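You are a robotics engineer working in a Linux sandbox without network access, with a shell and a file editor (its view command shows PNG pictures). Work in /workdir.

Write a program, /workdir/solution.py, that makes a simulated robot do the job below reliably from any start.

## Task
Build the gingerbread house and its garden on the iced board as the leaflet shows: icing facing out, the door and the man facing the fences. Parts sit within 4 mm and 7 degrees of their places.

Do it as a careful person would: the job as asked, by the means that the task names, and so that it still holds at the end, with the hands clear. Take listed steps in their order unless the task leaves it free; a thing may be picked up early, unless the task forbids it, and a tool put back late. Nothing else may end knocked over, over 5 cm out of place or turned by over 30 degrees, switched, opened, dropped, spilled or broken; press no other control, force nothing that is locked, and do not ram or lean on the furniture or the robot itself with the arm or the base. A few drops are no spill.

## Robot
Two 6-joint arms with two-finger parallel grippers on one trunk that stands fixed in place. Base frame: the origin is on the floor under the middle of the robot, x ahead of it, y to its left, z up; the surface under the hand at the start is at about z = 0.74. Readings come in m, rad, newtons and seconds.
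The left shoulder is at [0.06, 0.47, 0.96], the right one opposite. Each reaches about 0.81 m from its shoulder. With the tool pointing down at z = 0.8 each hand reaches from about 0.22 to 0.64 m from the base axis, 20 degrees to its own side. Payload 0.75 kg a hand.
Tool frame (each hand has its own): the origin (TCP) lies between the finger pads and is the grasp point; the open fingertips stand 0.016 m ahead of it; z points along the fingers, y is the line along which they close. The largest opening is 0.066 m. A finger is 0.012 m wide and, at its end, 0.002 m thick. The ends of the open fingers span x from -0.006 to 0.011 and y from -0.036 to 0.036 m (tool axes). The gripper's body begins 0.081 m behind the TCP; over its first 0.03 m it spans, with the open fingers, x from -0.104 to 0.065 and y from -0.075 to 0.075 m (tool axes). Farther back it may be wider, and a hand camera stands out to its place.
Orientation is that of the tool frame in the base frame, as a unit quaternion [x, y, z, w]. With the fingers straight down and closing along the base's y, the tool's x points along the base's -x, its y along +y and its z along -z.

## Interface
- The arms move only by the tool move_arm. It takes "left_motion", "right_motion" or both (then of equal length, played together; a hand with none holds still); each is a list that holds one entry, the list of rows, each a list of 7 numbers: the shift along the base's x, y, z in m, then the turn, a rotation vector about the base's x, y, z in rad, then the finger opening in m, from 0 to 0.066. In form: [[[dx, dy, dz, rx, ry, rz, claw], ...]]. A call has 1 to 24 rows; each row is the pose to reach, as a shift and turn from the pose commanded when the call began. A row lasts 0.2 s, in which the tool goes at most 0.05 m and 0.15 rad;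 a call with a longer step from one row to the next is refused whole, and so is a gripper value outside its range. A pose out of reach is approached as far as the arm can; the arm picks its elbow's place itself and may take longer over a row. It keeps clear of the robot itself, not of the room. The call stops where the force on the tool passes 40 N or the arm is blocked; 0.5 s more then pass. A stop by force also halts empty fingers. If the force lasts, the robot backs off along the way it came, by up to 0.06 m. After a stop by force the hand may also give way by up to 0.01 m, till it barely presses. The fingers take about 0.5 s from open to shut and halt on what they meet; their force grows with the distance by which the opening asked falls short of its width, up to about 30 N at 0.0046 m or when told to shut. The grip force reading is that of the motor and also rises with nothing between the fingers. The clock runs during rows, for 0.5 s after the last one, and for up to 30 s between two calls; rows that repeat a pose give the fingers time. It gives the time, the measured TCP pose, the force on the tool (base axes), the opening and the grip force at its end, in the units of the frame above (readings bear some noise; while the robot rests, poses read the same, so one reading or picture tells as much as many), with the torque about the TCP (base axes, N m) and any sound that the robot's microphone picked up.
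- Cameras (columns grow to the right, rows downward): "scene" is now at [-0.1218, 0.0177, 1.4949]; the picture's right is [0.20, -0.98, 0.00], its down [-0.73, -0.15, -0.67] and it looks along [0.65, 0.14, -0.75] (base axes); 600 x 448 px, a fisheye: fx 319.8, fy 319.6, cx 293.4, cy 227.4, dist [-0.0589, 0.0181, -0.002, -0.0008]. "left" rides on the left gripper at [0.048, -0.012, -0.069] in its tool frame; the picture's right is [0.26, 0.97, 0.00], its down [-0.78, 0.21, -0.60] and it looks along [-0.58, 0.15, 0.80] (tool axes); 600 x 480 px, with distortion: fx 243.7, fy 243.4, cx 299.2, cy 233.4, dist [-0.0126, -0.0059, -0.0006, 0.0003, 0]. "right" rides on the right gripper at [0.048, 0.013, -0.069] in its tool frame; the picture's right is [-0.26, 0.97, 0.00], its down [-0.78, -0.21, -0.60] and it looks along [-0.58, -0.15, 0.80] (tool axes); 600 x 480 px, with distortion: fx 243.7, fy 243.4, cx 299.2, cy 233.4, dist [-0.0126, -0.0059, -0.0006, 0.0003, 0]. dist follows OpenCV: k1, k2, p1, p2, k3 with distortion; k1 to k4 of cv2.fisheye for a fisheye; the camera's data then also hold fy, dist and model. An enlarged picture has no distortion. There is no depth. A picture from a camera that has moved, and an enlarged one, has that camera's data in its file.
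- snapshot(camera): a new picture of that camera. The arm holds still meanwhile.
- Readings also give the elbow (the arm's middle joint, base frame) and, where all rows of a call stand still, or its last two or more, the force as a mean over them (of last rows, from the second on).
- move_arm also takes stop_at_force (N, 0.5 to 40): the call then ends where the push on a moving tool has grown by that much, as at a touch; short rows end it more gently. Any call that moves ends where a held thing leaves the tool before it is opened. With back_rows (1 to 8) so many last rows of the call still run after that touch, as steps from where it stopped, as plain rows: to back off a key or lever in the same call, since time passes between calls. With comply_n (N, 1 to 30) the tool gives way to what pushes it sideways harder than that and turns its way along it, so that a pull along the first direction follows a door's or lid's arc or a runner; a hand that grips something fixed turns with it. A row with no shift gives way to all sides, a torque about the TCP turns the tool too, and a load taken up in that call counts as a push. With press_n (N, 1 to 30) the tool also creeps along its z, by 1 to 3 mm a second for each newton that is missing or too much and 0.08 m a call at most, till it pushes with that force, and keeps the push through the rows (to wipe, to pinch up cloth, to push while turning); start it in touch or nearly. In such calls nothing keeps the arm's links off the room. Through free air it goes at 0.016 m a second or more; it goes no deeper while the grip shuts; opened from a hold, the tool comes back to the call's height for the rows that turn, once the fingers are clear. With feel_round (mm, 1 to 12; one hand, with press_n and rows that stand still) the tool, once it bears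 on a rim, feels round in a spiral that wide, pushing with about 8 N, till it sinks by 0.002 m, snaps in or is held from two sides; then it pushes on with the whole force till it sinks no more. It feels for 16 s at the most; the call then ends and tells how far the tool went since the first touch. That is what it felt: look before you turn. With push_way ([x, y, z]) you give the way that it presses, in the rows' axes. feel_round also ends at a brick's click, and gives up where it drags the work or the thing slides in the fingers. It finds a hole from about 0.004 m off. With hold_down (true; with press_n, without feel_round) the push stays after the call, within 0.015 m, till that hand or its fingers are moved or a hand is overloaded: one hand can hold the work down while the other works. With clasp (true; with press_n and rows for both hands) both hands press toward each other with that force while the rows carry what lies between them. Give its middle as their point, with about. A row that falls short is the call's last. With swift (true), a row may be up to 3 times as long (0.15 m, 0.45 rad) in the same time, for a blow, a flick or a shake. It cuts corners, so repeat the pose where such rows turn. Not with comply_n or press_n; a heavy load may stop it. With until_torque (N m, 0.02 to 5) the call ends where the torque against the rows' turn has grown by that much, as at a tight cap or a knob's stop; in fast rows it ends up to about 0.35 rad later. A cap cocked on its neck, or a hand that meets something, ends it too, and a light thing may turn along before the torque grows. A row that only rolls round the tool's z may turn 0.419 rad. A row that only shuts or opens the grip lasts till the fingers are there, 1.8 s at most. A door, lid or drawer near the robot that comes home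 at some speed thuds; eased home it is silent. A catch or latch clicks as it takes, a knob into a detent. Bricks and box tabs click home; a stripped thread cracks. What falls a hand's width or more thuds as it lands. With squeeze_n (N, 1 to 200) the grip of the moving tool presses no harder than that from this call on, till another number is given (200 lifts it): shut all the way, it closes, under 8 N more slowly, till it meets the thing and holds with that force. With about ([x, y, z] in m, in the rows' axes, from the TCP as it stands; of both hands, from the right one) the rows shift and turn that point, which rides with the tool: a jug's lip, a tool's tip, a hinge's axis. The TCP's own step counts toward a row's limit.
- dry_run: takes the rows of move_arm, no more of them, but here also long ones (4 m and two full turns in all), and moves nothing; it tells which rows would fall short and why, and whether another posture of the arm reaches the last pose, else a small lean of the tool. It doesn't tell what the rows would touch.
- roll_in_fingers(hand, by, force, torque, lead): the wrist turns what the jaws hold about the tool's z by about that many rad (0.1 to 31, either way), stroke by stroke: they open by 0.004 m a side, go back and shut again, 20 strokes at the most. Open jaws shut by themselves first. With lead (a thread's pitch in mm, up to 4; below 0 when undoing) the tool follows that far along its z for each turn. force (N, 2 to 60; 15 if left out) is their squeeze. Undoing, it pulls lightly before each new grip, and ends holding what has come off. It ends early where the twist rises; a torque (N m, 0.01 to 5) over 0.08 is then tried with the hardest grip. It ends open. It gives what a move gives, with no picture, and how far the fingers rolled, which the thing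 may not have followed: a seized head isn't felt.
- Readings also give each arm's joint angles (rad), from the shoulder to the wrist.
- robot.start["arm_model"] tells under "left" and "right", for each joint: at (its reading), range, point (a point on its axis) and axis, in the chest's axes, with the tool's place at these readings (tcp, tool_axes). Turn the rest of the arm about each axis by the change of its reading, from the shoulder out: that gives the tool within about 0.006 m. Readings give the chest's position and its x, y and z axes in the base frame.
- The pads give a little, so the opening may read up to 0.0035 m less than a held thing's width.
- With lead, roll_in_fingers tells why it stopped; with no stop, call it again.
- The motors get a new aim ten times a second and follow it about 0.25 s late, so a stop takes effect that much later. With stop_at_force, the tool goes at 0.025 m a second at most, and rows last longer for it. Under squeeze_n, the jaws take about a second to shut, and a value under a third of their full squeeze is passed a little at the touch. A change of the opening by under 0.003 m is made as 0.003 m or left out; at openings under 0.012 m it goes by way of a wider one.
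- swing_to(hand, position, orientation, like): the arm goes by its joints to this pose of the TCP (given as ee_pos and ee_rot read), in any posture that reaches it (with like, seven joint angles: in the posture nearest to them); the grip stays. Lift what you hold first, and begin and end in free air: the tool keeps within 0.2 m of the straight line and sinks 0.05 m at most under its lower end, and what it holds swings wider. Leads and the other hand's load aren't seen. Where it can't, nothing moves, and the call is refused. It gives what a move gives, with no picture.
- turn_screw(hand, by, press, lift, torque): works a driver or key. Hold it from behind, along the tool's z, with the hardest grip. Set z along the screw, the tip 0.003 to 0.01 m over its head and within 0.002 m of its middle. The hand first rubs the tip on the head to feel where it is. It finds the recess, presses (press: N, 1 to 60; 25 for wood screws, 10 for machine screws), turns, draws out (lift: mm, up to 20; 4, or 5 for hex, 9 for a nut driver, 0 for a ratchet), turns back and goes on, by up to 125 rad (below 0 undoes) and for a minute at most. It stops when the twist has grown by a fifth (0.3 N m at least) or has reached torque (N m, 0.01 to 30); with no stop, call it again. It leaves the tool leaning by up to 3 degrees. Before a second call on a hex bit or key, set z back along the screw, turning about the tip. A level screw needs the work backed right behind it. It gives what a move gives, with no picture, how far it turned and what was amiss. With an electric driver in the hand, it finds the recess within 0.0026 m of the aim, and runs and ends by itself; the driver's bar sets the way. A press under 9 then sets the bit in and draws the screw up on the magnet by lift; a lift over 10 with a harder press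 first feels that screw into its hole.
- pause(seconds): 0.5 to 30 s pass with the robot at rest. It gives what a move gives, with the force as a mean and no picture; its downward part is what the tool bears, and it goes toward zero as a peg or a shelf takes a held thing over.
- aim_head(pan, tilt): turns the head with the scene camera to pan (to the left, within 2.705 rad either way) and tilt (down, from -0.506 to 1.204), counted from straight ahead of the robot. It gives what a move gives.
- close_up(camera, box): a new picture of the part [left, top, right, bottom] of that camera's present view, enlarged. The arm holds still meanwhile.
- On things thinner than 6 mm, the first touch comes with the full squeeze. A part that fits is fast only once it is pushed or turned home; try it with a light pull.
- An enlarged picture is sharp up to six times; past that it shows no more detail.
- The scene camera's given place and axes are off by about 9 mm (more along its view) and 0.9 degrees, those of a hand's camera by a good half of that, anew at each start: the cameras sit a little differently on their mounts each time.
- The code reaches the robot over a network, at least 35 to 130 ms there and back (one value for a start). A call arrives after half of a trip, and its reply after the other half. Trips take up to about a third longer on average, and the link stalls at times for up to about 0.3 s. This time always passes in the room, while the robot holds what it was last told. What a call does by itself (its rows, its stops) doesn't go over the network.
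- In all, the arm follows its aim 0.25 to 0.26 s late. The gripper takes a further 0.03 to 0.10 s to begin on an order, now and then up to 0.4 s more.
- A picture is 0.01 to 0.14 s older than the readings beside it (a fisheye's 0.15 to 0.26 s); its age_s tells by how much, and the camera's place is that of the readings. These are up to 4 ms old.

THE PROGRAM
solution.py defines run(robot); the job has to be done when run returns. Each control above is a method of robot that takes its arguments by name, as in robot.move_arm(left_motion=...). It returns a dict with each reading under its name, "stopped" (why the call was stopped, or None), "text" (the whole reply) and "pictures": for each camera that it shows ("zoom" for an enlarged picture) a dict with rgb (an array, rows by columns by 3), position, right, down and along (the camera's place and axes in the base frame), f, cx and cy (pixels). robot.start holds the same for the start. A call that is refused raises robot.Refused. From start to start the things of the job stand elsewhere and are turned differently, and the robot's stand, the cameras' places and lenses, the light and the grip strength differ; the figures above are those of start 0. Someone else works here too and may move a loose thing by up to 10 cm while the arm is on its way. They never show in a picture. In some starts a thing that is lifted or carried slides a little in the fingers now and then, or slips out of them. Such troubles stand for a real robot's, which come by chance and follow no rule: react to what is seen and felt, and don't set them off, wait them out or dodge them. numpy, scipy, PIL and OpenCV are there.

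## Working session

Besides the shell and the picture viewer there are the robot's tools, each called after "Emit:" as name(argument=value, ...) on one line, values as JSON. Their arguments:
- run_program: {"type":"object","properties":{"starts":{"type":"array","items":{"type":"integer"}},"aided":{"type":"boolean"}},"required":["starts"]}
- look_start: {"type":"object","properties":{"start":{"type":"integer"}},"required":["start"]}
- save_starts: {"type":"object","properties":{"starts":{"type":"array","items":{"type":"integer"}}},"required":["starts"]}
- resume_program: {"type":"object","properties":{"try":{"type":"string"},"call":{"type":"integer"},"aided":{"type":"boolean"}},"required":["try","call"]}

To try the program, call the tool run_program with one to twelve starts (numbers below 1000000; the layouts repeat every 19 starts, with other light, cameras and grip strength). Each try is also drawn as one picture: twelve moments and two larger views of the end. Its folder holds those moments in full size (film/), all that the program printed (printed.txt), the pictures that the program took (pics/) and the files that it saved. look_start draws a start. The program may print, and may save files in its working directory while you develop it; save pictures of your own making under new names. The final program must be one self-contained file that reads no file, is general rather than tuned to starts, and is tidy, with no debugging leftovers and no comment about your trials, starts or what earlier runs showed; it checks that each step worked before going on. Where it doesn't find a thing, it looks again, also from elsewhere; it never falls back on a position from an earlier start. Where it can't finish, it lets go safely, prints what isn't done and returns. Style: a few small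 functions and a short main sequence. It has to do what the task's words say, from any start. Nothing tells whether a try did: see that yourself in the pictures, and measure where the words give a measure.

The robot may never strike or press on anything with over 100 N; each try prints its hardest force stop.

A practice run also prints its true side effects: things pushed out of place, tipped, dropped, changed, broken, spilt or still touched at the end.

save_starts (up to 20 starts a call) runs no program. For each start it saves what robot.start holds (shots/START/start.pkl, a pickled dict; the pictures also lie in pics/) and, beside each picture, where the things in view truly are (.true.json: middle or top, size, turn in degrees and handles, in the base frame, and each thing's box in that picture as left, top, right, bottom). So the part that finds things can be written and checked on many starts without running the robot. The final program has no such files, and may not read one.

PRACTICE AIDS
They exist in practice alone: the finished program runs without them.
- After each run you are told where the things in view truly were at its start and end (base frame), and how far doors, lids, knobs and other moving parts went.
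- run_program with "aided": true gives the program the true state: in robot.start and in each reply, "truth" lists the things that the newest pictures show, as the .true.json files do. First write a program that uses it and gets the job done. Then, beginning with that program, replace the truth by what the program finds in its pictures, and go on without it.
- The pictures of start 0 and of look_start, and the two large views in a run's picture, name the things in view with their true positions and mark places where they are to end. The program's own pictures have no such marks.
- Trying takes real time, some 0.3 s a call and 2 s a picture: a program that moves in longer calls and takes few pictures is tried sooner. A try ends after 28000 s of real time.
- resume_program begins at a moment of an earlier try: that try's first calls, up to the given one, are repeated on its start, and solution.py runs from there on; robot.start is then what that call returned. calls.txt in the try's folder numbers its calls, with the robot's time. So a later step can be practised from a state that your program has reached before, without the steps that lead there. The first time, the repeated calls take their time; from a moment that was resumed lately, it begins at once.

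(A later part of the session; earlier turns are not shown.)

```bash
cd /workdir; cat src/d_arm.py src/e_world.py
```

```text
# ---------------------------------------------------------------- what the robot believes

class Belief:
    """A Kalman filter over the errors of all frames."""

    def __init__(self):
        self.frames, self.P = [], np.zeros((0, 0))

    def between(self, camera, thing):
        """How the errors twist a thing as the camera sees it, and that twist's covariance."""
        H = adjoint(inv(thing.T)) @ (thing.jacobian() - camera.jacobian())
        return H, H @ self.P @ H.T

    def update(self, H, information, pull, final):
        gain = self.P @ H.T @ inv(np.eye(6) + information @ H @ self.P @ H.T)
        for frame in self.frames:
            frame.correct(gain[frame.index] @ pull)
        if final:
            self.P = self.P - gain @ information @ H @ self.P
            self.P = (self.P + self.P.T) / 2


class Frame:
    """A pose that is estimated in its parent's frame. doubt is the covariance of its error, a twist in its own
    axes; slack is that of what may happen to it unseen."""

    def __init__(self, belief, parent=None, local=HERE, doubt=0, kind=None):
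        self.belief, self.kind, self.index = belief, kind, slice(len(belief.P), len(belief.P) + 6)
        belief.frames.append(self)
        belief.P = np.pad(belief.P, (0, 6))
        self.put(parent, local, doubt)
        self.known = kind is None

    def put(self, parent, local, doubt, slack=0):
        self.parent, self.local, self.slack, self.known = parent, local, slack, True
        self.belief.P[self.index] = self.belief.P[:, self.index] = 0
        self.belief.P[self.index, self.index] = doubt

    @property
    def T(self):
        return self.parent.T @ self.local if self.parent else self.local

    def twists(self):
        return adjoint(self.T)

    def jacobian(self):
        J = self.parent.jacobian() if self.parent else np.zeros((6, len(self.belief.P)))
        J[:, self.index] = self.twists()
        return J

    def correct(self, change):
        self.local = self.local @ nudge(change)

    def fade(self, keep, doubt):
        """Forgets a part of the error that was found, which is new each time."""
        P = self.belief.P
        P[self.index] *= keep
        P[:, self.index] *= keep
        P[self.index, self.index] += (1 - keep ** 2) * doubt
        self.local = nudge(keep * twist_of(self.local))


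# ---------------------------------------------------------------- the arms

AXES = 2, 1, 1, 2, 1, 2
LINKS = at(), at(), at(60, 0, 300), at(z=300), at(), at()
WRIST = at(z=199.7)
MASSES = ((0.79, 1, at(20, 0, 200)), (0.32, 2, at(z=105)), (0.41, 2, at(z=250)), (0.115, 4, at(z=47)), (0.75, 5, at(-12, 0, 100)))
LOWER, UPPER = np.array([-3, -1.7, 0.5, -2.6, 0.25, -2.95]), np.array([3, 1.15, 2.8, 2.6, 2.1, 2.95])
LEVERS = np.array([0.7, 0.7, 0.5, 0.25, 0.25, 0.15])  # about how far each joint moves the hand, a radian
PLAY = np.array([0.13, 0.9, 0.5, 0.2, 0.26, 0.22]) * DEG  # how far friction lets each joint trail its aim
DROOP = np.array([0, 0.16, 0.09, 0.68, 0.31, 0.66]) * DEG  # how far each joint yields, a newton metre
WOBBLE = spread(0.4, 0.1)
WIDE, SQUEEZE = 66, 20


def camera_pose(picture):
    return pose(picture['position'], axes(picture['along'], picture['down']))


def strain(q):
    """How near joint angles are to their limits; infinite beyond them."""
    room = np.minimum(q - LOWER, UPPER - q)
    return np.where((room > 0).all(-1), 2 * (np.clip(1 - room / 0.5, 0, 1) ** 2).sum(-1), np.inf)


class Arm(Frame):
    """The tool's frame as the joint angles q give it; its errors are those of the joints' readings."""

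    def __init__(self, robot, belief, name, side):
        base = Frame(belief, None, HERE, spread(3, (0.3, 0.3, 0.4), at(450, 0, 800)))
        super().__init__(belief, base, HERE, np.diag(np.array([1.5, 0.7, 0.7, 3, 2, 4]) * DEG) ** 2)
        self.robot, self.name, self.side, self.offsets = robot, name, side, np.zeros(6)
        self.shoulder, self.signs = at(60, 470 * side, 960), np.array([-side, 1, 1, -side, 1, -side])
        self.note(robot.start)
        self.hand = Frame(belief, self, HERE, WOBBLE)
        self.camera = Frame(belief, self.hand, inv(self.local) @ camera_pose(robot.start['pictures'][name]), spread(4, 0.5))
        self.camera.name = name
        self.palm, self.lens = palm(side)
        self.aim, self.claw, self.load = self.q - self.droop(self.q), self.gap, None
        self.home = self.angles(pose((0.22, 0.62 * side, 1.08), axes(-Z, Y)))

    def chain(self, q):
        """The frames of the six joints and of the tool."""
        frames = [self.shoulder]
        for k in range(6):
            frames.append(frames[-1] @ LINKS[k] @ turn(AXES[k], self.signs[k] * q[..., k]))
        return frames[1:] + [frames[-1] @ WRIST]

    def angles(self, T):
        """The joint angles that put the tool at T; not numbers where it is out of reach."""
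        x, y, z = np.moveaxis((inv(self.shoulder) @ T @ inv(WRIST))[..., :3, 3], -1, 0)
        upper, fore, kink = np.hypot(0.06, 0.3), 0.3, np.arctan2(0.06, 0.3)
        cosine = (x * x + y * y + z * z - upper ** 2 - fore ** 2) / (2 * upper * fore)
        bend, heading = np.arccos(np.where(np.abs(cosine) <= 1, cosine, np.nan)), np.arctan2(y, x)
        lean = np.arctan2(np.hypot(x, y), z) - np.arctan2(fore * np.sin(bend), upper + fore * np.cos(bend))
        M = turn(1, -lean - bend) @ turn(2, -heading) @ T
        return self.signs * np.stack([heading, lean - kink, bend + kink, np.arctan2(M[..., 1, 2], M[..., 0, 2]),
                                      np.arccos(M[..., 2, 2].clip(-1, 1)), np.arctan2(M[..., 2, 1], -M[..., 2, 0])], -1)

    def solve(self, T):
        """The readings of the joints with which the hand is truly at T."""
        return self.angles(inv(self.parent.T) @ T @ inv(self.hand.local)) - self.offsets

    def true_chain(self, q):
        return [self.parent.T @ T for T in self.chain(q + self.offsets)]

    def pivots(self, frames):
        """A point on each joint's axis, and that axis."""
        return np.array([T[:3, 3] for T in frames[:6]]), np.array([s * T[:3, k] for T, k, s in zip(frames, AXES, self.signs)])

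    def twists(self):
        points, ways = self.pivots(self.true_chain(self.q))
        return np.vstack([np.cross(points, ways).T, ways.T])

    def correct(self, change):
        self.offsets = self.offsets + change
        self.local = self.chain(self.q + self.offsets)[-1]

    def droop(self, q):
        """How far the arm's weight turns each joint."""
        frames = self.chain(q)
        points, ways = self.pivots(frames)
        return DROOP * sum((np.cross((frames[k] @ centre)[:3, 3] - points, -9.81 * mass * Z) * ways).sum(1) * (np.arange(6) <= k)
                           for mass, k, centre in MASSES)

    def bodies(self, q, gap):
        """The arm's solids with their poses at these joint angles; the fingers come first."""
        frames = self.true_chain(q)
        hand = frames[6] @ self.hand.local
        return [(fingers(round(gap)), hand), (self.lens, hand), (self.palm, hand), (FOREARM, frames[2]), (UPPER_ARM, frames[1])]

    def note(self, reply):
        read = pose(reply[self.name + '_ee_pos'], Rotation.from_quat(reply[self.name + '_ee_rot']).as_matrix())
        joints = np.delete(reply[self.name + '_joint angles'], 2)
        q = self.angles(read)
        self.q, self.gap = q if np.abs(q - joints).max() < 0.05 else joints, reply[self.name + '_finger_gap'] / MM
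        self.correct(0)

    def play(self, aims, **options):
        """Sends rows that aim at these joint angles, and works out from where the joints stop what they aim at."""
        before, start, tool = self.q, self.chain(self.aim)[-1], self.chain(np.array(aims))[-1]
        rows = [[*map(float, step_between(start, T)), float(self.claw * MM)] for T in tool]
        reply = self.robot.move_arm(**{self.name + '_motion': [rows]}, **options)
        self.note(reply)
        free, moved = self.q - self.droop(self.q), self.q - before
        trailing = (np.abs(moved) > 0.06 * DEG) & (moved * (aims[-1] - free) > 0)
        self.aim = np.where(trailing, free + PLAY * np.sign(moved), np.clip(aims[-1], free - PLAY, free + PLAY))
        self.hand.fade(np.exp(-np.abs(moved) @ LEVERS / 0.15), WOBBLE)
        if reply['stopped']:
            raise Trouble(f'the {self.name} arm stopped: {reply["stopped"]}')

    def drive(self, path, wait):
        """Goes through these joint angles, one a row, aiming past them by what friction and weight take away.
        The first `wait` rows only take up the joints' play."""
        def past(q, step, aim):
            return np.where(np.abs(step) > 0.01 * DEG, q - self.droop(q) + PLAY * np.sign(step), aim)

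        aims = [past(self.q, path[0] - self.q, self.aim)] * wait
        for last, q in itertools.pairwise([self.q, *path]):
            aims.append(past(q, q - last, aims[-1]))
        for k in range(0, len(aims), 24):
            self.play(aims[k:k + 24])

    def sweep(self, goal):
        """Moves by the joints, slowing down toward the end."""
        path = np.linspace(self.q, goal, 200)
        tool = self.chain(path)[-1]
        rows = np.cumsum([max(norm(s[:3]) / 0.036, norm(s[3:]) / 0.12) for s in map(step_between, tool, tool[1:])])
        n = int(rows[-1] + 0.8) + 1
        shares = np.cumsum([*[1] * (n - 1), 0.3])
        self.drive(path[1:][np.searchsorted(rows, shares / shares[-1] * rows[-1]).clip(max=198)], 1)

    def glide(self, T, pace):
        """Moves the hand in a straight line, by `pace` mm a row."""
        start = self.hand.T
        step = step_between(start, T)
        n = int(max(norm(step[:3]), 0.2 * norm(step[3:])) / (pace * MM)) + 1
        path = self.solve(np.array([blend(start, T, k / n) for k in range(1, n + 1)]))
        if not np.abs(np.diff([self.q, *path], axis=0)).max() < 0.5 or path[:, 2].min() < 0.4:
            raise Trouble(f'the {self.name} arm can\'t reach')
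        self.drive(path, 2)

    def miss(self, T):
        """How far the hand is from the pose T, in mm at 8 cm from the grasp point."""
        step = step_between(self.hand.T, T)
        return np.hypot(norm(step[:3]), 0.08 * norm(step[3:])) / MM

    def settle(self, T, within, pace=5):
        """Glides to T and corrects till it is there; tells whether nothing held it back."""
        before = np.inf
        for _ in range(4):
            if self.miss(T) > within:
                self.glide(T, pace)
            if self.miss(T) > max(1.8, within, 0.7 * before):
                return False
            before = self.miss(T)
        return True

    def grip(self, gap):
        self.claw = gap
        self.play([self.aim], squeeze_n=SQUEEZE)


# ---------------------------------------------------------------- looking and finding

GROUND = Solid([(box(100, 1300, -1100, 1100, 700, TABLE / MM), CLOTH)])
WINDOW_SIZE = spread(4, 4)  # how far off a pose may be that was found by its colours


class World:
    def __init__(self, robot):
        self.robot, self.belief, self.table = robot, Belief(), GROUND
        self.arms = Arm(robot, self.belief, 'left', 1), Arm(robot, self.belief, 'right', -1)
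        self.scene = Frame(self.belief)
        self.scene.name, self.lenses = 'scene', robot.start['pictures']
        self.things = []
        self.board, self.leaflet = self.add(BOARD), self.add(LEAFLET)
        self.stands = [self.add(kind) for kind in STANDS]
        for stand in self.stands:
            for kind, local in STANDS[stand.kind]:
                lay(self.add(kind), stand, local, 0.7)
        self.loose = [self.add(kind) for kind in LOOSE]

    def add(self, kind):
        self.things.append(Frame(self.belief, kind=kind))
        return self.things[-1]

    def present(self):
        """The things whose places are known."""
        return [thing for thing in self.things if thing.known and (thing.parent is None or thing.parent.known)]

    def carried_by(self, thing):
        return [other for other in self.things if other.parent is thing and other.known]

    def holder(self, part):
        return next((arm for arm in self.arms if arm.load is part), None)

    def other(self, arm):
        return self.arms[arm is self.arms[0]]

    def obstacles(self, *but, arms=()):
        things = [(thing.kind.core, thing.T) for thing in self.present() if thing not in but]
        return [(GROUND, HERE), (TRUNK, HERE), *things, *(body for arm in arms for body in arm.bodies(arm.q, arm.gap))]

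    def stage(self, view):
        """Tells a view where its camera and all things are believed to be."""
        view.T, view.solids = view.camera.T, {thing: (thing.kind.look, thing.T) for thing in self.present()}
        view.solids.update(table=(self.table, HERE), trunk=(TRUNK, HERE))
        for arm in self.arms:
            bodies = arm.bodies(arm.q, arm.gap)
            view.solids[arm.hand] = bodies[0]
            if view.camera is not arm.camera:
                view.solids.update({(arm, k): body for k, body in enumerate(bodies[1:])})

    def picture(self, camera, points, margin=0.0):
        """A view that is enlarged on these points and `margin` metres around them."""
        lens = self.lenses[camera.name]
        size, p = np.array(lens['rgb'].shape[1::-1]), apply(inv(camera.T), points)
        angle = np.arctan2(norm(p[:, :2]), p[:, 2]).clip(max=1.25)
        radius = angle * (1 + lens['dist'][0] * angle ** 2) if lens.get('model') == 'fisheye' else np.tan(angle)
        pixels = unit(p[:, :2]) * radius[:, None] * lens['f'] + (lens['cx'], lens['cy'])
        rim = 6 + margin * lens['f'] / norm(p).mean()
        low, high = (pixels.min(0) - rim).clip(0, size), (pixels.max(0) + rim).clip(0, size)
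        half = np.maximum((high - low) / 2, max(45, (high - low).max() / 4))
        middle = ((low + high) / 2).clip(half, size - half)
        reply = self.robot.close_up(camera=camera.name, box=[int(v) for v in (*(middle - half), *(middle + half))])
        view = View(reply['pictures']['zoom'], camera)
        self.stage(view)
        view.balance()
        return view


def corners(*things):
    return np.vstack([apply(thing.T, thing.kind.core.corners) for thing in things])


def upright(thing, T):
    """The frame at the middle of a thing at T that has the base's axes, as seen from the thing."""
    return pose(thing.kind.core.centre, T[:3, :3].T)


def lay(part, support, local, doubt):
    """Notes that a part now rests on a support, or on the table."""
    middle = upright(part, support.T @ local if support else local)
    part.put(support, local, spread(doubt, 1.5 * doubt, middle), spread((2.5, 2.5, 2), 3, middle))


def evidence(doubt, information, pull):
    """How well a prior of this covariance explains a measurement, as a logarithm."""
    mix = np.eye(6) + information @ doubt
    return (pull @ doubt @ np.linalg.solve(mix, pull) - np.linalg.slogdet(mix)[1]) / 2


def search_room(world, view, thing, window):
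    """The covariance of the twist over which a thing is sought in a view."""
    prior = world.belief.between(view.camera, thing)[1] + thing.slack + spread(0.3, 0.2)
    return prior if window is None else inv(inv(prior) + inv(window))


def measure(world, view, thing, window=None):
    """Matches a thing to a view and learns from it. Tells whether it is there, or None if it can't show."""
    for last in False, True:
        world.stage(view)
        prior = search_room(world, view, thing, window)
        match = fit(view, thing, thing.T, prior)
        if match.count < 30 or match.share < 0.5:
            return None if match.count < 30 else False
        centre = view.solids[thing][0].centre
        sight = apply(inv(thing.T), view.T[:3, 3]) - centre
        bias = spread((0.12, 0.12, 0.12 + 0.25 * norm(sight) / match.size / MM), 0.12, pose(centre, axes(sight, (0.3, 0.9, 0.1))))
        if thing.kind and thing.kind.round:
            bias += spread(0, (0, 0, 1000))
        trust = min(1, 70 / match.count)
        soften = trust * inv(np.eye(6) + trust * match.information @ bias)
        information, pull = soften @ match.information, soften @ (match.information + inv(prior)) @ match.twist
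        H, doubt = world.belief.between(view.camera, thing)
        if evidence(doubt + thing.slack, information, pull) > evidence(doubt, information, pull) + 2:
            world.belief.P[thing.index, thing.index] += thing.slack
        last = last or (norm(apply(nudge(match.twist), centre) - centre) < 3 * MM and norm(match.twist[3:]) < 2 * DEG)
        world.belief.update(H, information, pull, last)
        if last:
            return True


def look(world, camera, thing, *more, around=()):
    """Takes a picture of a thing, measures the other things and then it, and tells whether it is there."""
    doubt = world.belief.between(camera, thing)[1]
    margin = 12 * MM + 2 * np.sqrt(np.trace(doubt[:3, :3]))
    view = world.picture(camera, np.vstack([corners(thing), *around]), margin)
    for other in more:
        measure(world, view, other)
    return measure(world, view, thing)


def try_poses(world, view, thing, poses):
    """Puts a thing at the one of these poses that matches the view best; tells whether it is there."""
    def put(T):
        doubt = ((80, 80, 0.3), (0.1, 0.1, 20)) if thing.kind.steady else ((80, 80, 4), (5, 5, 20))
        thing.put(None, T, spread(*doubt, upright(thing, T)), spread((3, 3, 0), (0, 0, 3), upright(thing, T)))
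        world.stage(view)

    def share(T):
        put(T)
        return fit(view, thing, T, search_room(world, view, thing, WINDOW_SIZE)).share

    if poses:
        put(max(poses, key=share) if len(poses) > 1 else poses[0])
        thing.known = bool(measure(world, view, thing, WINDOW_SIZE))
    return thing.known


def seek(world, wide, thing, tries=3):
    """Seeks a lost thing, with what it carries, in a wide view and in close-ups of the likeliest spots."""
    members = [thing, *world.carried_by(thing)]
    group = [(member.kind.look, HERE if member is thing else member.local) for member in members]
    striped, rests = any(member.kind is CANDY for member in members), thing.kind.rests
    thing.known = False
    world.stage(wide)
    search = Search(wide, group, striped, 2)
    ground = wide.ground(search.pixels)
    on_table = world.table.distance(ground.reshape(-1, 3), 0.3).reshape(ground.shape[:2]) < 0.02 + 2 * thing.kind.core.centre[2]
    for spot in search.spots(rests, on_table)[:tries]:
        view = world.picture(wide.camera, spot[None], 1.5 * search.radius)
        if try_poses(world, view, thing, Search(view, group, striped, 3).poses(spot, rests)):
            return True
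    return False


def overview(world):
    """A view of the whole table from the head; the table's outline is taken from it."""
    view = world.picture(world.scene, np.array([(0.22, y, TABLE) for y in (-0.72, 0, 0.72)] + [(0.85, 0, 1.1)]))
    pixels = view.grid(2)
    ground, seen = view.ground(pixels), view.read(pixels, 1.5) * view.gain
    middle = seen[(np.abs(ground[..., :2] - (0.55, 0)) < (0.25, 0.55)).all(-1)]
    blueness = np.log((middle[:, 2] + 20) / (middle[:, 0] + 20))
    view.gain = np.median(middle[blueness > np.quantile(blueness, 0.6)], 0) / CLOTH
    cloth = (alike(seen / view.gain, CLOTH) > 0.6) & (tint(seen / view.gain)[2] > 250)
    _, labels, sizes, _ = cv2.connectedComponentsWithStats(cv2.erode(cloth.astype(np.uint8), np.ones((3, 3))))
    top = ground[np.isin(labels, np.flatnonzero(sizes[:, 4] > 0.1 * sizes[1:, 4].max())[1:]), :2] / MM
    outline = cv2.approxPolyDP(cv2.convexHull(top.astype(np.float32)), 8, True)[:, 0]
    world.table = Solid([([(x, y, TABLE / MM - z) for x, y in outline for z in (0, 25)], CLOTH)])
    return view
```

```bash
cd /workdir; cat src/f_plan.py
```

```text
# ---------------------------------------------------------------- planning

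BACK = at(z=-60)  # from a grip to where the open hand hovers before it
LIFT = [(0, 0, 17), (0, 0, 42)]
HAND_OVER, STOP_OVER = 5, 4  # what these cost, in the measure of strain
Grips = namedtuple('Grips', 'poses pinches gaps costs swaps')


def opening(pinch):
    return min(WIDE, round(pinch.width) + 12)


def pads(pinch):
    """Where a pinch's point lies in the tool's frame."""
    return at(finger_middle(TIP - pinch.depth), 0, TIP - pinch.depth)


@functools.cache
def grips_of(kind):
    """The hand's poses on a part, with their pinches, openings and costs, and the cost of a hand-over between any two."""
    poses, pinches, gaps = [], [], []
    for pinch in kind.pinches:
        gap = opening(pinch)
        frames = [pose(np.array(pinch.point) * MM, axes(np.cross(pinch.axis, Y if pinch.axis[1] ** 2 < 0.4 else X), s * pinch.axis))
                  for s in (1, -1)]
        hands = np.vstack([T @ turn(1, np.arange(0, 360, 15) * DEG) @ inv(pads(pinch)) for T in frames])
        free = np.ones(len(hands), bool)
        for back, need in (0, 1), (15, 1), (35, 1), (60, 10):
            free &= clearance(fingers(gap), hands @ at(z=-back), [(kind.core, HERE)], 11 * MM) > need * MM
        free &= clearance(palm(1)[0], hands, [(kind.core, HERE)], 9 * MM) > 8 * MM
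        poses.append(hands[free])
        pinches += [pinch] * free.sum()
        gaps += [gap] * free.sum()
    poses = np.vstack(poses)
    swaps = np.min([swap_costs(S @ poses, poses) for S in kind.turns[::len(kind.turns) // 5 + 1]], 0)
    return Grips(poses, pinches, np.array(gaps), np.array([pinch.cost for pinch in pinches]), swaps)


def swap_costs(given, taken):
    """The cost of a hand-over between any two of these poses of the hands, judged by a few balls along each hand."""
    balls = np.array([(3, 10, 7), (2, -6, 12), (0, -30, 20), (0, -58, 26), (0, -110, 60), (50, -88, 22), (-85, -118, 42)]) * MM
    a, b = (apply(poses, np.insert(balls[:, :2], 1, 0, axis=1)) for poses in (given, taken))
    room = functools.reduce(np.minimum, (cdist(a[:, i], b[:, j]) - balls[i, 2] - balls[j, 2]
                                         for i, j in itertools.product(range(len(balls)), repeat=2)))
    return np.where(room > 5 * MM, HAND_OVER + 2 * np.clip(1 - room / (20 * MM), 0, 1), np.inf)


def room_of(arm, q, gap, obstacles, within, load=None):
    """How near the arm comes to the obstacles at each of these joint angles; its bulky parts need 6 mm more."""
    (claws, hands), *bulk = arm.bodies(q, gap)
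    room = clearance(claws, hands, obstacles, within)
    if load:
        room = clearance(load.kind.core, hands @ load.local, obstacles, within, room)
    for solid, poses in bulk[:3]:
        room = clearance(solid, poses, obstacles, within + 6 * MM, room + 6 * MM) - 6 * MM
    return room


def stance_costs(arm, hands, gaps, way, obstacles):
    """The cost of gripping or letting go at each of these poses, with the hover behind it and the part's way from it."""
    stops = [hands, hands @ BACK, pose(way[-1]) @ hands, hands @ at(z=-25), *(pose(shift) @ hands for shift in way[:-1])]
    q = arm.solve(np.array(stops))
    costs = np.where(np.abs(q - q[0]).max((0, 2)) < 1.2, strain(q).max(0), np.inf)
    for gap in np.unique(gaps):
        worst = np.full(len(hands), np.inf)
        for k, need in enumerate([1, 6, 4] + [1] * (len(stops) - 3)):
            live = np.flatnonzero((gaps == gap) & np.isfinite(costs) & (worst > 0))
            worst[live] = np.minimum(worst[live], room_of(arm, q[k, live], gap, obstacles, (need + 7) * MM) / MM - need)
        costs += np.where(worst > 0, 3 * np.clip(1 - worst / 7, 0, 1) ** 2, np.inf)
    return costs


def grip_costs(world, part, T, way, arm, poses, gaps):
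    """For each grip (columns) and each of the part's turns (rows): the cost of an arm's using it on the part at T."""
    hands = T @ part.kind.turns[:, None] @ poses
    costs = stance_costs(arm, hands.reshape(-1, 4, 4), np.tile(gaps, len(hands)), way, world.obstacles(part))
    return costs.reshape(hands.shape[:2])


def seat_of(world, place):
    """A place's pose and the shifts of its way, in the base's frame."""
    return world.board.T @ place.local, np.array(place.way) * MM @ world.board.T[:3, :3].T


def free_places(world, part):
    """Places where a part can be put down for a while: the board's front yard for a roof, and spots on the table."""
    yard = clearance(ROOF.core, (world.board.T @ YARD.local)[None], world.obstacles(part, world.board), 0.01)
    yield [YARD] if part.kind is ROOF and yard > 4 * MM else []
    spots = np.array([pose((x, y, TABLE)) for x in np.arange(0.24, 0.7, 0.03) for y in np.arange(-0.6, 0.61, 0.03)])
    reach = part.kind.core.radius
    middle = np.array([pose(T[:3, 3] - 12 * MM * Z + d) for T in spots for d in 0.6 * reach * np.array([X, -X, Y, -Y])])
    inside = (world.table.distance(middle[:, :3, 3], 0.01).reshape(-1, 4) < 0).all(1)
    disc = Solid([(lathe(0, 0, [(reach / MM, 2), (reach / MM, 30)], 12), CLOTH)])
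    spots = spots[inside & (clearance(disc, spots, world.obstacles(part)[1:], 0.02) > 10 * MM)]
    ease = [np.abs(norm(spots[:, :2, 3] - arm.shoulder[:2, 3]) - 0.42) for arm in world.arms]
    best = {cost.argmin() for cost in (*ease, np.maximum(*ease))} if len(spots) else ()
    yield [Place(part.kind, inv(world.board.T) @ spots[k] @ S @ part.kind.rests[0], YARD.way) for k in best for S in SPINS[:12:3]]


def costs_to_go(world, part, place, stops):
    """For each arm and grip: what it costs to get the part from there to its place. Also, for each of the places
    in `stops`, what it costs to go on from there."""
    grips = grips_of(part.kind)
    final, *between = (np.array([grip_costs(world, part, *seat_of(world, p), arm, grips.poses, grips.gaps).min(0)
                                 for arm in world.arms]) for p in (place, *stops))
    value, onward = final + grips.costs, []
    for _ in range(2):
        onward = [STOP_OVER + (costs + value).min() for costs in between]
        handed = (grips.swaps + value[::-1, None]).min(2)
        value = grips.costs + np.min([final, handed, *(costs + more for costs, more in zip(between, onward))], 0)
    return value, onward


def meeting(world, part, giver, grip):
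    """The giver's joint angles for handing the part to the other arm in this grip, or None."""
    taker, grips = world.other(giver), grips_of(part.kind)
    given, best = inv(part.local), (np.inf, None)
    obstacles = world.obstacles(part)
    for S in part.kind.turns[::len(part.kind.turns) // 12 + 1]:
        taken = S @ grips.poses[grip]
        hands = np.array([part.local @ taken @ at(z=-back) for back in (0, 20, 40, 60)])
        own = [(solid, HERE) for solid in (fingers(opening(giver.pinch)), giver.lens, giver.palm)]
        if min(clearance(solid, hands, own, 0.01).min() for solid in (fingers(grips.gaps[grip]), taker.lens, taker.palm)) < 3 * MM:
            continue
        across = given[:3, 2] - taken[:3, 2]
        frame = pose(part.kind.core.centre, axes(across, given[:3, 2] + taken[:3, 2] + 0.1 * given[:3, 0]))
        poses = np.array([pose((x, y, z), axes(-giver.side * Y + tilt * X, X)) @ R @ inv(frame) for R in SPINS[::2]
                          for x in (0.33, 0.41) for y in (-0.06, 0, 0.06) for z in (0.93, 0.98, 1.04) for tilt in (0, 0.4, -0.4)])
        q = [arm.solve(poses @ T) for arm, T in ((giver, given), (giver, given @ BACK), (taker, taken), (taker, taken @ BACK))]
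        costs = sum(map(strain, q)) + 12 * (poses @ frame)[:, 2, 3] + 0.3 * np.abs(q[0] - giver.q) @ LEVERS
        costs[~(np.maximum(np.abs(q[0] - q[1]), np.abs(q[2] - q[3])).max(1) < 1)] = np.inf
        for k in np.argsort(costs)[:60]:
            if costs[k] < best[0] and all(room_of(arm, angles[k, None], 30, obstacles, 0.03, part if angles is q[0] else None) > 0.025
                                          for arm, angles in zip((giver, giver, taker, taker), q)):
                best = costs[k], (q[0][k], taken)
    return best[1]


def route(world, arm, goal):
    """Joint angles by which an arm gets to the goal, well clear of everything."""
    obstacles, ends = world.obstacles(arm.load, arms=[world.other(arm)]), np.array([arm.q, goal])
    gap = arm.gap if arm.load else max(arm.gap, arm.claw)
    spare = room_of(arm, ends, gap, obstacles, 0.03, arm.load)
    lifts = np.array([(0, -up, out, 0, wrist * (up - out), 0) for up in (0.08, 0.2, 0.35, 0.6, 0.9)
                      for out in (-0.3 * up, 0.4 * up, up) for wrist in (0, 1)])
    options = [[end, *(q for q in end + lifts if np.isfinite(strain(q)))] for end in ends]
    options[0] += [arm.home] + [q for q in arm.solve(arm.hand.T @ np.array([BACK, BACK @ BACK])) if np.isfinite(strain(q))]

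    @functools.cache
    def free(a, b):
        q = np.linspace(a, b, int(np.abs(np.subtract(a, b)) @ LEVERS / 0.02) + 2)
        need = (np.minimum(0.7 * spare, spare - MM) + 0.15 * np.abs(q[:, None] - ends) @ LEVERS).min(1).clip(max=0.025)
        return a == b or (room_of(arm, q, gap, obstacles, 0.03, arm.load) >= need).all()

    paths = [[tuple(q) for q in (arm.q, a, b, goal)] for a, b in itertools.product(*options)]
    for path in sorted(paths, key=lambda path: (np.abs(np.diff(path, axis=0)) @ LEVERS).sum() + 0.1 * len(set(path))):
        if free(*path[:2]) and free(*path[2:]) and free(*path[1:3]):
            return [np.array(b) for a, b in itertools.pairwise(path) if a != b]
    raise Trouble(f'no way for the {arm.name} arm')


def travel(world, arm, goal):
    if np.abs(goal - arm.q) @ LEVERS > 0.004:
        for q in route(world, arm, goal):
            arm.sweep(q)


def park(world, *arms):
    for arm in arms:
        if np.abs(arm.q - arm.home).max() > 0.1:
            travel(world, arm, arm.home)


def viewpoints(world, arm, target, distance, room):
    """Joint angles from which an arm's camera sees a point past the fingertips, the easiest first."""
    sights = [turn(2, heading) @ turn(1, (90 + slope) * DEG) @ S for heading in np.arange(0, 360, 30) * DEG
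              for slope in (45, 62, 80) for S in SPINS[::4]]
    q = arm.solve(pose(target) @ np.array(sights) @ at(z=-distance / MM) @ turn(0, -18 * DEG) @ inv(arm.camera.local))
    q = q[strain(q) < 1.5]
    q = q[room_of(arm, q, WIDE, world.obstacles(arm.load), room + MM, arm.load) > room]
    return q[np.argsort(strain(q) + 0.3 * np.abs(q - arm.q) @ LEVERS)]
```

```bash
cd /workdir; cat src/g_skills.py
```

```text
# ---------------------------------------------------------------- getting to know the table and the arms

def search_by_hand(world, thing, last):
    """Seeks a thing with the hands' cameras: around where it was last, then all over the table."""
    low, high = world.table.low[0], world.table.high[0]
    spots = np.array([(x, y, TABLE) for x in np.linspace(low[0], min(high[0], 0.85), 7)[1::2]
                      for y in np.linspace(low[1], high[1], 9)[1::2]])
    for spot in [last, *spots[np.argsort(norm(spots - last))]]:
        for arm in sorted(world.arms, key=lambda arm: norm(arm.shoulder[:3, 3] - spot)):
            views = viewpoints(world, arm, spot, 0.3, 0.04) if arm.load is None else ()
            if len(views):
                park(world, world.other(arm))
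                arm.claw = WIDE
                travel(world, arm, views[0])
                if seek(world, world.picture(arm.camera, spot[None], 0.25), thing):
                    return True
                break
    return False


def find(world, thing):
    """Looks for a thing where it was, then all over the table, then from elsewhere."""
    last, support = np.r_[thing.T[:2, 3], TABLE], thing.parent
    park(world, *world.arms)
    if support in (world.board, *world.stands) and not look(world, world.scene, support):
        find(world, support)
    if thing.known and look(world, world.scene, thing):
        return
    if not (seek(world, overview(world), thing, 4) or search_by_hand(world, thing, last)):
        raise Trouble(f'can\'t find the {thing.kind.name}')


def calibrate(world, arm):
    """Finds how an arm's camera is mounted and how its joints read, from its fingers and the board."""
    arm.claw, tried, good = WIDE, [], 0
    while good < 5:
        views = viewpoints(world, arm, world.board.T[:3, 3], 0.27 if good else 0.35, 0.04 if good else 0.07)
        if len(tried) == 10 or not len(views):
            raise Trouble(f'the {arm.name} camera doesn\'t make out the board')
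        novelty = norm(views[:, None] - tried).min(1) if tried else -np.arange(len(views))
        tried.append(views[np.argmax(novelty if good or not tried else novelty > 0.7)])
        travel(world, arm, tried[-1])
        if len(tried) <= 2:
            measure(world, world.picture(arm.camera, apply(arm.hand.T, fingers(WIDE).corners)), arm.hand)
        good += bool(look(world, arm.camera, world.board))
    park(world, arm)


def get_ready(world):
    park(world, *sorted(world.arms, key=lambda arm: -arm.side * arm.T[1, 3]))
    world.scene.put(None, camera_pose(world.robot.aim_head(pan=0.0, tilt=0.87)['pictures']['scene']), spread((8, 8, 12), 0.9))
    wide = overview(world)
    for thing in world.board, world.leaflet, *world.stands, *world.loose:
        seek(world, wide, thing)
    for thing in world.board, world.leaflet, *world.stands[:2]:
        if not thing.known:
            find(world, thing)
    for arm in world.arms:
        calibrate(world, arm)
    overview(world)


# ---------------------------------------------------------------- handling a part

def supports(world, part):
    return [part.parent] if part.parent in (world.board, *world.stands) else []


def sighted(world, arm, part, *more, around=()):
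    """Measures a part with a hand's camera, else with the head's; tells whether it is there."""
    return any(look(world, camera, part, *more, around=around) for camera in (arm.camera, world.scene))


def holds(arm, width):
    return max(0.6, width - 4.5) < arm.gap < width + 3


def take(world, arm, part, G, grip):
    """Grips a part so that the hand lies at G on it. Tells whether it did, or found the part elsewhere than planned."""
    grips = grips_of(part.kind)
    pinch, arm.claw, planned = grips.pinches[grip], grips.gaps[grip], part.T @ G
    travel(world, arm, arm.solve(planned @ BACK))
    if abs(arm.gap - arm.claw) > 3:
        arm.grip(arm.claw)
    for back, within in (-25, 1.5), (0, 0.6):
        if not sighted(world, arm, part, *supports(world, part)):
            raise Trouble(f'the {part.kind.name} isn\'t where it was')
        change = step_between(planned, part.T @ G)
        if norm(change[:3]) > 4 * MM or norm(change[3:]) > 5 * DEG:
            arm.glide(planned @ BACK, 12)
            return False
        if not arm.settle(part.T @ G @ at(z=back), within, 7):
            raise Trouble(f'the hand doesn\'t get to the {part.kind.name}')
    arm.grip(0)
    if not holds(arm, pinch.width):
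        raise Trouble(f'the fingers missed the {part.kind.name}')
    pivot = G @ pads(pinch)
    part.put(arm.hand, inv(G), spread((1, 0.4, 1), (1.2, 2, 1.2), pivot), spread((3, 0.5, 3), (2.5, 6, 2.5), pivot))
    arm.load, arm.pinch = part, pinch
    return True


def let_go(arm):
    arm.grip(opening(arm.pinch))
    arm.load = None
    arm.glide(arm.hand.T @ at(z=-20), 5)
    arm.glide(arm.hand.T @ at(z=-40), 12)


def check_load(world, arm, *more, around=()):
    """Measures how a part lies in the hand, with both cameras."""
    seen = [look(world, camera, arm.load, *more, around=around) for camera in (world.scene, arm.camera)]
    if not any(seen):
        raise Trouble(f'the {arm.load.kind.name} doesn\'t lie in the hand as it did')


def pick_up(world, arm, part, G, grip):
    park(world, world.other(arm))
    way = way_out(world, part)
    if take(world, arm, part, G, grip):
        start = arm.hand.T
        for shift in way:
            arm.glide(pose(shift) @ start, 5)
        check_load(world, arm)


def hand_over(world, giver, part, q, G, grip):
    travel(world, giver, q)
    check_load(world, giver)
    if take(world, world.other(giver), part, G, grip):
        let_go(giver)
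        park(world, giver)
        check_load(world, world.other(giver))


def put_down(world, arm, part, place, S):
    """Brings a part along a place's way into it, and lets go."""
    def hand(shift):
        return world.board.T @ at(*shift) @ place.local @ S @ inv(part.local)

    park(world, world.other(arm))
    travel(world, arm, arm.solve(hand(place.way[-1])))
    around = [apply(seat_of(world, place)[0], part.kind.core.corners)]
    check_load(world, arm, world.board, around=around)
    if not np.isfinite(held_costs(world, arm, place).min()):
        return
    for shift in place.way[-2::-1]:
        arm.settle(hand(shift), 0.7)
        if not sighted(world, arm, part, world.board, around=around):
            raise Trouble(f'the {part.kind.name} doesn\'t lie in the hand as it did')
        arm.settle(hand(shift), 0.4)
    entry = np.array(place.way[0])
    for share in np.linspace(1, 0.5 / norm(entry), int(norm(entry) / 5) + 2)[1:]:
        if not arm.settle(hand(share * entry), 0.7, 3) and share * norm(entry) > 3:
            for shift in place.way:
                arm.settle(hand(shift), 2)
            raise Trouble(f'the {part.kind.name} doesn\'t go in')
    lay(part, world.board, place.local @ S, 0.7)
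    let_go(arm)
    if not sighted(world, arm, part, world.board):
        raise Trouble(f'the {part.kind.name} didn\'t stay')


# ---------------------------------------------------------------- choosing what to do next

def misfit(world, part, place):
    """How far a part is from a place, where 1 is the most that will do."""
    if not part.known or part.kind is not place.kind or world.holder(part):
        return np.inf
    offsets = inv(world.board.T @ place.local @ part.kind.turns) @ part.T
    shift = norm(apply(offsets, [part.kind.core.centre])[:, 0] - part.kind.core.centre)
    cosine = offsets[:, 2, 2] if part.kind.round else (np.trace(offsets, axis1=1, axis2=2) - 2) / 2
    return np.maximum(shift / (3.3 * MM), np.arccos(cosine.clip(-1, 1)) / (6 * DEG)).min()


def way_out(world, part):
    """The shifts by which a part is lifted from where it lies."""
    near = [place for place in itertools.chain(*STEPS) if misfit(world, part, place) < 3]
    return seat_of(world, near[0])[1] if near else np.array(LIFT) * MM


def held_costs(world, arm, place):
    """What it costs to put the load down at a place as it is held, for each of its turns."""
    return grip_costs(world, arm.load, *seat_of(world, place), arm, inv(arm.load.local)[None], [opening(arm.pinch)])[:, 0]


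def plan_pick(world, part, value):
    grips = grips_of(part.kind)
    costs = np.array([grip_costs(world, part, part.T, way_out(world, part), arm, grips.poses, grips.gaps) for arm in world.arms])
    total = costs + value[:, None]
    if np.isfinite(total.min()):
        arm, turned, grip = np.unravel_index(total.argmin(), total.shape)
        return pick_up, world.arms[arm], part, part.kind.turns[turned] @ grips.poses[grip], grip


def plan_carry(world, arm, place, stops, value, onward):
    part, grips = arm.load, grips_of(arm.load.kind)
    costs = np.array([held_costs(world, arm, p) + more for p, more in zip((place, *stops), (0, *onward))])
    given = part.kind.turns @ inv(part.local)
    handed = value[world.arms.index(world.other(arm))] + swap_costs(given, grips.poses).min(0)
    for grip in np.argsort(handed)[:25]:
        if handed[grip] < costs.min() and (found := meeting(world, part, arm, grip)):
            return hand_over, arm, part, *found, grip
    if np.isfinite(costs.min()):
        where, turned = np.unravel_index(costs.argmin(), costs.shape)
        return put_down, arm, part, (place, *stops)[where], part.kind.turns[turned]


def plan(world, part, place):
    """The next step (a function and its arguments) that brings a part nearer to its place."""
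    arm, stops = world.holder(part), []
    if arm and (costs := held_costs(world, arm, place)).min() < HAND_OVER:
        return put_down, arm, part, place, part.kind.turns[costs.argmin()]
    for more in free_places(world, part):
        stops += more
        value, onward = costs_to_go(world, part, place, stops)
        if step := plan_carry(world, arm, place, stops, value, onward) if arm else plan_pick(world, part, value):
            return step
    raise Trouble(f'no grip gets the {part.kind.name} to its place')


def recover(world, part):
    """After a step that went wrong: draws empty hands back, and finds the part again unless a hand has it."""
    for arm in world.arms:
        if arm.load and not holds(arm, arm.pinch.width):
            arm.load.known, arm.load = False, None
        if arm.load is None and np.abs(arm.q - arm.home).max() > 0.1:
            arm.grip(max(arm.claw, min(WIDE, arm.gap + 12), 20))
            park(world, arm)
    if not world.holder(part):
        find(world, part)


def fill(world, place):
    """Brings a part that isn't in a place of its own to this one."""
    def spare(part):
        return part.kind is place.kind and all(misfit(world, part, other) > 1 for other in itertools.chain(*STEPS))

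    part = min(filter(spare, world.things), key=lambda part: norm(part.T[:3, 3] - seat_of(world, place)[0][:3, 3]))
    trouble = None if part.known else Trouble()
    for _ in range(16):
        try:
            if trouble:
                trouble = recover(world, part)
            if misfit(world, part, place) <= 1:
                return
            step, *arguments = plan(world, part, place)
            step(world, *arguments)
        except (Trouble, world.robot.Refused) as error:
            print(error)
            trouble = error
    raise Trouble(f'the {part.kind.name} doesn\'t get to its place')


def open_places(world):
    return [place for place in itertools.chain(*STEPS) if all(misfit(world, part, place) > 1 for part in world.things)]


def run(robot):
    world = World(robot)
    try:
        get_ready(world)
        while places := open_places(world):
            fill(world, places[0])
    except (Trouble, robot.Refused) as error:
        print('Stopped:', error)
    park(world, *world.arms)
    print('Not done:', [place.kind.name for place in open_places(world)])
```

```bash
cd /workdir; ls runs runs/006_start4 runs/006_start4/pics | head -80; cat runs/006_start4/calls.txt | head -20; head -24 lay.txt; cat dev/show.py dev/devlib.py; cat solution.py | head -80
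```

```text
runs:
002_start1
003_start0
004_start19
004_start20
004_start21
004_start22
004_start23
004_start24
004_start25
004_start26
004_start27
004_start28
004_start29
004_start30
005_start18
006_start12
006_start13
006_start4
006_start8

runs/006_start4:
calls.pkl
calls.txt
film
film.png
log.pkl
pics
printed.txt
solution.py

runs/006_start4/pics:
000_left.json
000_left.png
000_right.json
000_right.png
000_scene.json
000_scene.png
005_scene.json
005_scene.png
006_zoom.json
006_zoom.png
008_zoom.json
008_zoom.png
009_zoom.json
009_zoom.png
012_zoom.json
012_zoom.png
013_zoom.json
013_zoom.png
019_zoom.json
019_zoom.png
020_zoom.json
020_zoom.png
022_zoom.json
022_zoom.png
023_zoom.json
023_zoom.png
026_zoom.json
026_zoom.png
027_zoom.json
027_zoom.png
029_zoom.json
029_zoom.png
030_zoom.json
030_zoom.png
032_zoom.json
032_zoom.png
033_zoom.json
033_zoom.png
038_zoom.json
038_zoom.png
039_zoom.json
039_zoom.png
042_zoom.json
042_zoom.png
043_zoom.json
043_zoom.png
047_zoom.json
047_zoom.png
1 3.0 s move_arm
2 6.4 s move_arm
3 7.5 s aim_head
4 7.6 s snapshot
5 7.6 s close_up
6 12.5 s move_arm
7 12.5 s close_up
8 12.6 s close_up
9 14.4 s move_arm
10 14.5 s close_up
11 14.6 s close_up
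12 20.0 s move_arm
13 25.4 s move_arm
14 26.5 s move_arm
15 26.6 s close_up
16 26.6 s close_up
17 28.4 s move_arm
18 28.5 s close_up
19 28.6 s close_up
20 31.6 s move_arm
START 0 [0.204, 0.843] [0.2715, 0.1003, 1.069] [0.4188, -0.2503, 1.0059] [-0.1218  0.0177  1.4949] 319.8 [-0.0001, -0.0002, 0.9603] [0.06, 0.47, 0.0]
   biscuit tree               [0.613, -0.426, 0.793] [0.05, 0.008, 0.084] -98.0 0 [0.751, 0.835] {}
   biscuit tree               [0.625, -0.343, 0.793] [0.05, 0.008, 0.084] -98.0 0 [0.751, 0.835] {}
   candy stick                [0.57, -0.519, 0.758] [0.013, 0.013, 0.126] -94.0 90 [0.752, 0.765] {}
   gingerbread door gable     [0.552, 0.199, 0.812] [0.11, 0.01, 0.121] -85.0 0 [0.751, 0.872] {}
   gingerbread man            [0.535, -0.372, 0.786] [0.046, 0.008, 0.069] -98.0 0 [0.751, 0.82] {}
   gingerbread roof           [0.405, 0.412, 0.754] [0.095, 0.132, 0.028] -114.0 0 [0.74, 0.768] {}
   gingerbread roof           [0.749, 0.36, 0.754] [0.095, 0.132, 0.028] 51.0 0 [0.74, 0.768] {}
   gingerbread side wall      [0.413, 0.187, 0.783] [0.082, 0.008, 0.063] -85.0 0 [0.751, 0.814] {}
   gingerbread side wall      [0.483, 0.193, 0.783] [0.082, 0.008, 0.063] -85.0 0 [0.751, 0.814] {}
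   gingerbread window gable   [0.623, 0.206, 0.812] [0.11, 0.008, 0.121] -85.0 0 [0.751, 0.872] {}
   iced board                 [0.498, -0.078, 0.756] [0.3, 0.224, 0.032] -90.0 0 [0.74, 0.771] {}
   red lollipop               [0.799, -0.422, 0.748] [0.024, 0.024, 0.075] 64.0 81 [0.728, 0.769] {}
   trimmings stand            [0.535, -0.372, 0.754] [0.176, 0.22, 0.028] -98.0 0 [0.74, 0.767] {}
   wafer fence                [0.445, -0.402, 0.772] [0.056, 0.008, 0.042] -98.0 0 [0.751, 0.793] {}
   wafer fence                [0.457, -0.319, 0.772] [0.056, 0.008, 0.042] -98.0 0 [0.751, 0.793] {}
   yellow lollipop            [0.498, -0.486, 0.748] [0.024, 0.024, 0.075] 122.0 81 [0.725, 0.771] {}
START 1 [-0.438, 1.018] [0.337, 0.1046, 1.0] [0.3242, -0.1395, 1.055] [-0.1389 -0.0319  1.4807] 319.8 [0.0001, 0.0001, 0.9603] [0.06, 0.47, 0.0]
   biscuit tree               [0.548, -0.275, 0.793] [0.05, 0.008, 0.084] -87.0 0 [0.751, 0.835] {}
   biscuit tree               [0.553, -0.359, 0.793] [0.05, 0.008, 0.084] -87.0 0 [0.751, 0.835] {}
   candy stick                [0.339, -0.486, 0.758] [0.013, 0.013, 0.126] -57.0 90 [0.752, 0.765] {}
   gingerbread door gable     [0.51, 0.219, 0.812] [0.11, 0.01, 0.121] -94.0 0 [0.751, 0.872] {}
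   gingerbread man            [0.466, -0.322, 0.786] [0.046, 0.008, 0.069] -87.0 0 [0.751, 0.82] {}
   gingerbread roof           [0.382, 0.356, 0.754] [0.095, 0.132, 0.028] -90.0 0 [0.74, 0.768] {}
import sys,pickle,numpy as np,cv2
def sheet(ims,out,cols=3,scale=1.0,labels=None):
    h=max(i.shape[0] for i in ims); w=max(i.shape[1] for i in ims); rows=(len(ims)+cols-1)//cols
    W=np.zeros((h*rows,w*cols,3),np.uint8)
    for k,im in enumerate(ims):
        im=np.ascontiguousarray(im[...,::-1])
        if labels: cv2.putText(im,str(labels[k]),(4,16),0,0.55,(0,255,255),1,cv2.LINE_AA)
        W[k//cols*h:k//cols*h+im.shape[0],k%cols*w:k%cols*w+im.shape[1]]=im
    if scale!=1: W=cv2.resize(W,None,fx=scale,fy=scale,interpolation=cv2.INTER_AREA if scale<1 else cv2.INTER_CUBIC)
    cv2.imwrite(out,W)
if __name__=='__main__':
    L=pickle.load(open(sys.argv[1],'rb')); idx=[int(x) for x in sys.argv[4:]]
    sheet([L[i]['pic']['rgb'] for i in idx],'/workdir/pics/m.png',int(sys.argv[2]),float(sys.argv[3]),[f"{i} {L[i]['tag']} {L[i]['cam']}" for i in idx])
import pickle,time,sys
for f in('p1_geo.py','p2_solid.py','p4_eye.py'): exec(open('/workdir/dev/'+f).read())
from show import sheet
np.set_printoptions(precision=3,suppress=True,linewidth=170)
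def camT(p):
    U,_,V=np.linalg.svd(np.column_stack([p['right'],p['down'],p['along']])); return pose(p['position'],U@V)
def cov(t,r,l=1e-5): return np.diag(np.r_[np.broadcast_to(t,3)*MM,np.broadcast_to(r,3)*DEG,l]**2)
def carry(A,C):
    M=np.eye(7); M[:6,:6]=adjoint(A); return M@C@M.T
def draw(view,names,im=None,lens=0):
    im=np.ascontiguousarray(view.image.astype(np.uint8)) if im is None else im
    for n in names:
        pts,nr,sd=view.marks(n,view.things[n][1],900)
        if len(pts)==0: continue
        px,_=view.motion(pts,view.things[n][1])
        o,w=edge_offsets(view,px,nr,sd,3)
        ok=((np.abs(o)<1.3)&(w>0.15)).any(1)
        for p,k in zip(px,ok): cv2.circle(im,(int(p[0]*16),int(p[1]*16)),14,(0,255,0) if k else (255,0,255),-1,cv2.LINE_AA,4)
    return im
import pickle, time
import numpy as np
import cv2
from scipy.spatial.transform import Rotation

def rot(v): return cv2.Rodrigues(np.asarray(v,float))[0]
def rotvec(R): return Rotation.from_matrix(R).as_rotvec()
def unit(v): v=np.asarray(v,float); return v/np.linalg.norm(v)
def pose(p=(0,0,0),R=np.eye(3)):
    T=np.eye(4); T[:3,:3]=R; T[:3,3]=p; return T
def inv(T): return pose(-T[:3,:3].T@T[:3,3],T[:3,:3].T)
def frame(z,y):
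    z=unit(z); y=unit(np.array(y,float)-z*np.dot(y,z)); return np.column_stack([np.cross(y,z),y,z])
def Rz(a): return rot([0,0,a])
def Ry(a): return rot([0,a,0])
def Rx(a): return rot([a,0,0])
UP,FORE,HAND=0.30594,0.3,0.1997
def fk(side,q):
    s=1 if side=='left' else -1
    R=Rz(-s*q[0])@Ry(q[1])
    e=np.array([0.06,0.47*s,0.96])+R@[0.06,0,0.3]
    R=R@Ry(q[2]); w=e+R@[0,0,FORE]
    R=R@Rz(-s*q[3])@Ry(q[4])@Rz(-s*q[5])@Rz(0)
    return pose(w+R[:,2]*HAND,R)
def ik(side,T):
    s=1 if side=='left' else -1
    w=T[:3,3]-T[:3,2]*HAND-[0.06,0.47*s,0.96]
    a=np.arctan2(w[1],w[0]); d=np.linalg.norm(w)
    c=(d*d-UP*UP-FORE*FORE)/(2*UP*FORE)
    if abs(c)>1: return None
    b=np.arccos(c); off=np.arctan2(0.06,0.3)
    up=np.arctan2(np.hypot(w[0],w[1]),w[2])-np.arctan2(FORE*np.sin(b),UP+FORE*np.cos(b))
    q1,q2=up-off,b+off
    M=(Rz(a)@Ry(q1+q2)).T@T[:3,:3]
    return np.array([-s*a,q1,q2,-s*np.arctan2(M[1,2],M[0,2]),np.arccos(np.clip(M[2,2],-1,1)),-s*np.arctan2(M[2,1],-M[2,0])])

class Bot:
    def __init__(s,robot):
        s.r=robot; s.o=robot.start; s.log=[]; s.claw={'left':0.066,'right':0.066}; s.t0=time.time()
    def T(s,side): return pose(s.o[side+'_ee_pos'],Rotation.from_quat(s.o[side+'_ee_rot']).as_matrix())
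    def q(s,side): return np.delete(np.array(s.o[side+'_joint angles']),2)
    def call(s,side,Ts,**kw):
        A=s.T(side)
        for i in range(0,len(Ts),24):
            rows=[[*(T[:3,3]-A[:3,3]),*rotvec(T[:3,:3]@A[:3,:3].T),s.claw[side]] for T in Ts[i:i+24]]
            s.o=s.r.move_arm(**{side+'_motion':[[[float(x) for x in r] for r in rows]]},**kw)
            A=Ts[i:i+24][-1]
            if s.o['stopped']: print('STOP',s.o['stopped']); break
    def line(s,side,T,step=0.04,**kw):
        A=s.T(side); r=rotvec(T[:3,:3]@A[:3,:3].T); d=T[:3,3]-A[:3,3]
        n=int(max(np.linalg.norm(d)/step,np.linalg.norm(r)/0.13))+1
        s.call(side,[pose(A[:3,3]+d*k/n,rot(r*k/n)@A[:3,:3]) for k in range(1,n+1)],**kw)
    def joints(s,side,T):
        q1=ik(side,T); assert q1 is not None,T
        q0=ik(side,s.T(side))
        if q0 is None: q0=s.q(side)
        Ts=[fk(side,q0+(q1-q0)*k/200) for k in range(201)]
        out=[];A=Ts[0]
        for a,b in zip(Ts,Ts[1:]):
            if np.linalg.norm(b[:3,3]-A[:3,3])>0.045 or np.linalg.norm(rotvec(b[:3,:3]@A[:3,:3].T))>0.135: out.append(a);A=a
        s.call(side,out+[Ts[-1]])
    def grip(s,side,w,**kw):
        s.claw[side]=w; s.call(side,[s.T(side)]*2,**kw)
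    def keep(s,tag,o,cam):
        p=o['pictures'].get('zoom') or o['pictures'][cam]
        d={k:v for k,v in s.o.items() if k not in('pictures','text','arm_model','truth')}
        s.log.append(dict(tag=tag,cam=cam,pic=p,read=d,truth=o.get('truth')))
    def zoom(s,cam,box,tag=''):
        o=s.r.close_up(camera=cam,box=[int(x) for x in box]); s.keep(tag,o,cam); return o['pictures']['zoom']
    def snap(s,cam,tag=''):
        o=s.r.snapshot(camera=cam); s.keep(tag,o,cam); return o['pictures'][cam]
    def save(s): pickle.dump(s.log,open('log.pkl','wb'))
CAM={'left':(np.array([0.048,-0.012,-0.069]),np.array([0.26,0.97,0]),np.array([-0.58,0.15,0.80])),'right':(np.array([0.048,0.013,-0.069]),np.array([-0.26,0.97,0]),np.array([-0.58,-0.15,0.80]))}
def cam_T(side):
    p,r,a=CAM[side]; a=unit(a); r=unit(r-a*(a@r)); return pose(p,np.column_stack([r,np.cross(a,r),a]))
def project(p,P):
    d=np.atleast_2d(P)-p['position']; c=np.column_stack([d@p['right'],d@p['down'],d@p['along']])
    K=np.array([[p['f'],0,p['cx']],[0,p.get('fy',p['f']),p['cy']],[0,0,1]])
    if p.get('model')=='fisheye': return cv2.fisheye.projectPoints(c.reshape(-1,1,3),np.zeros(3),np.zeros(3),K,np.array(p['dist']))[0].reshape(-1,2)
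    return cv2.projectPoints(c.reshape(-1,1,3),np.zeros(3),np.zeros(3),K,np.array(p.get('dist',np.zeros(5))))[0].reshape(-1,2)
```

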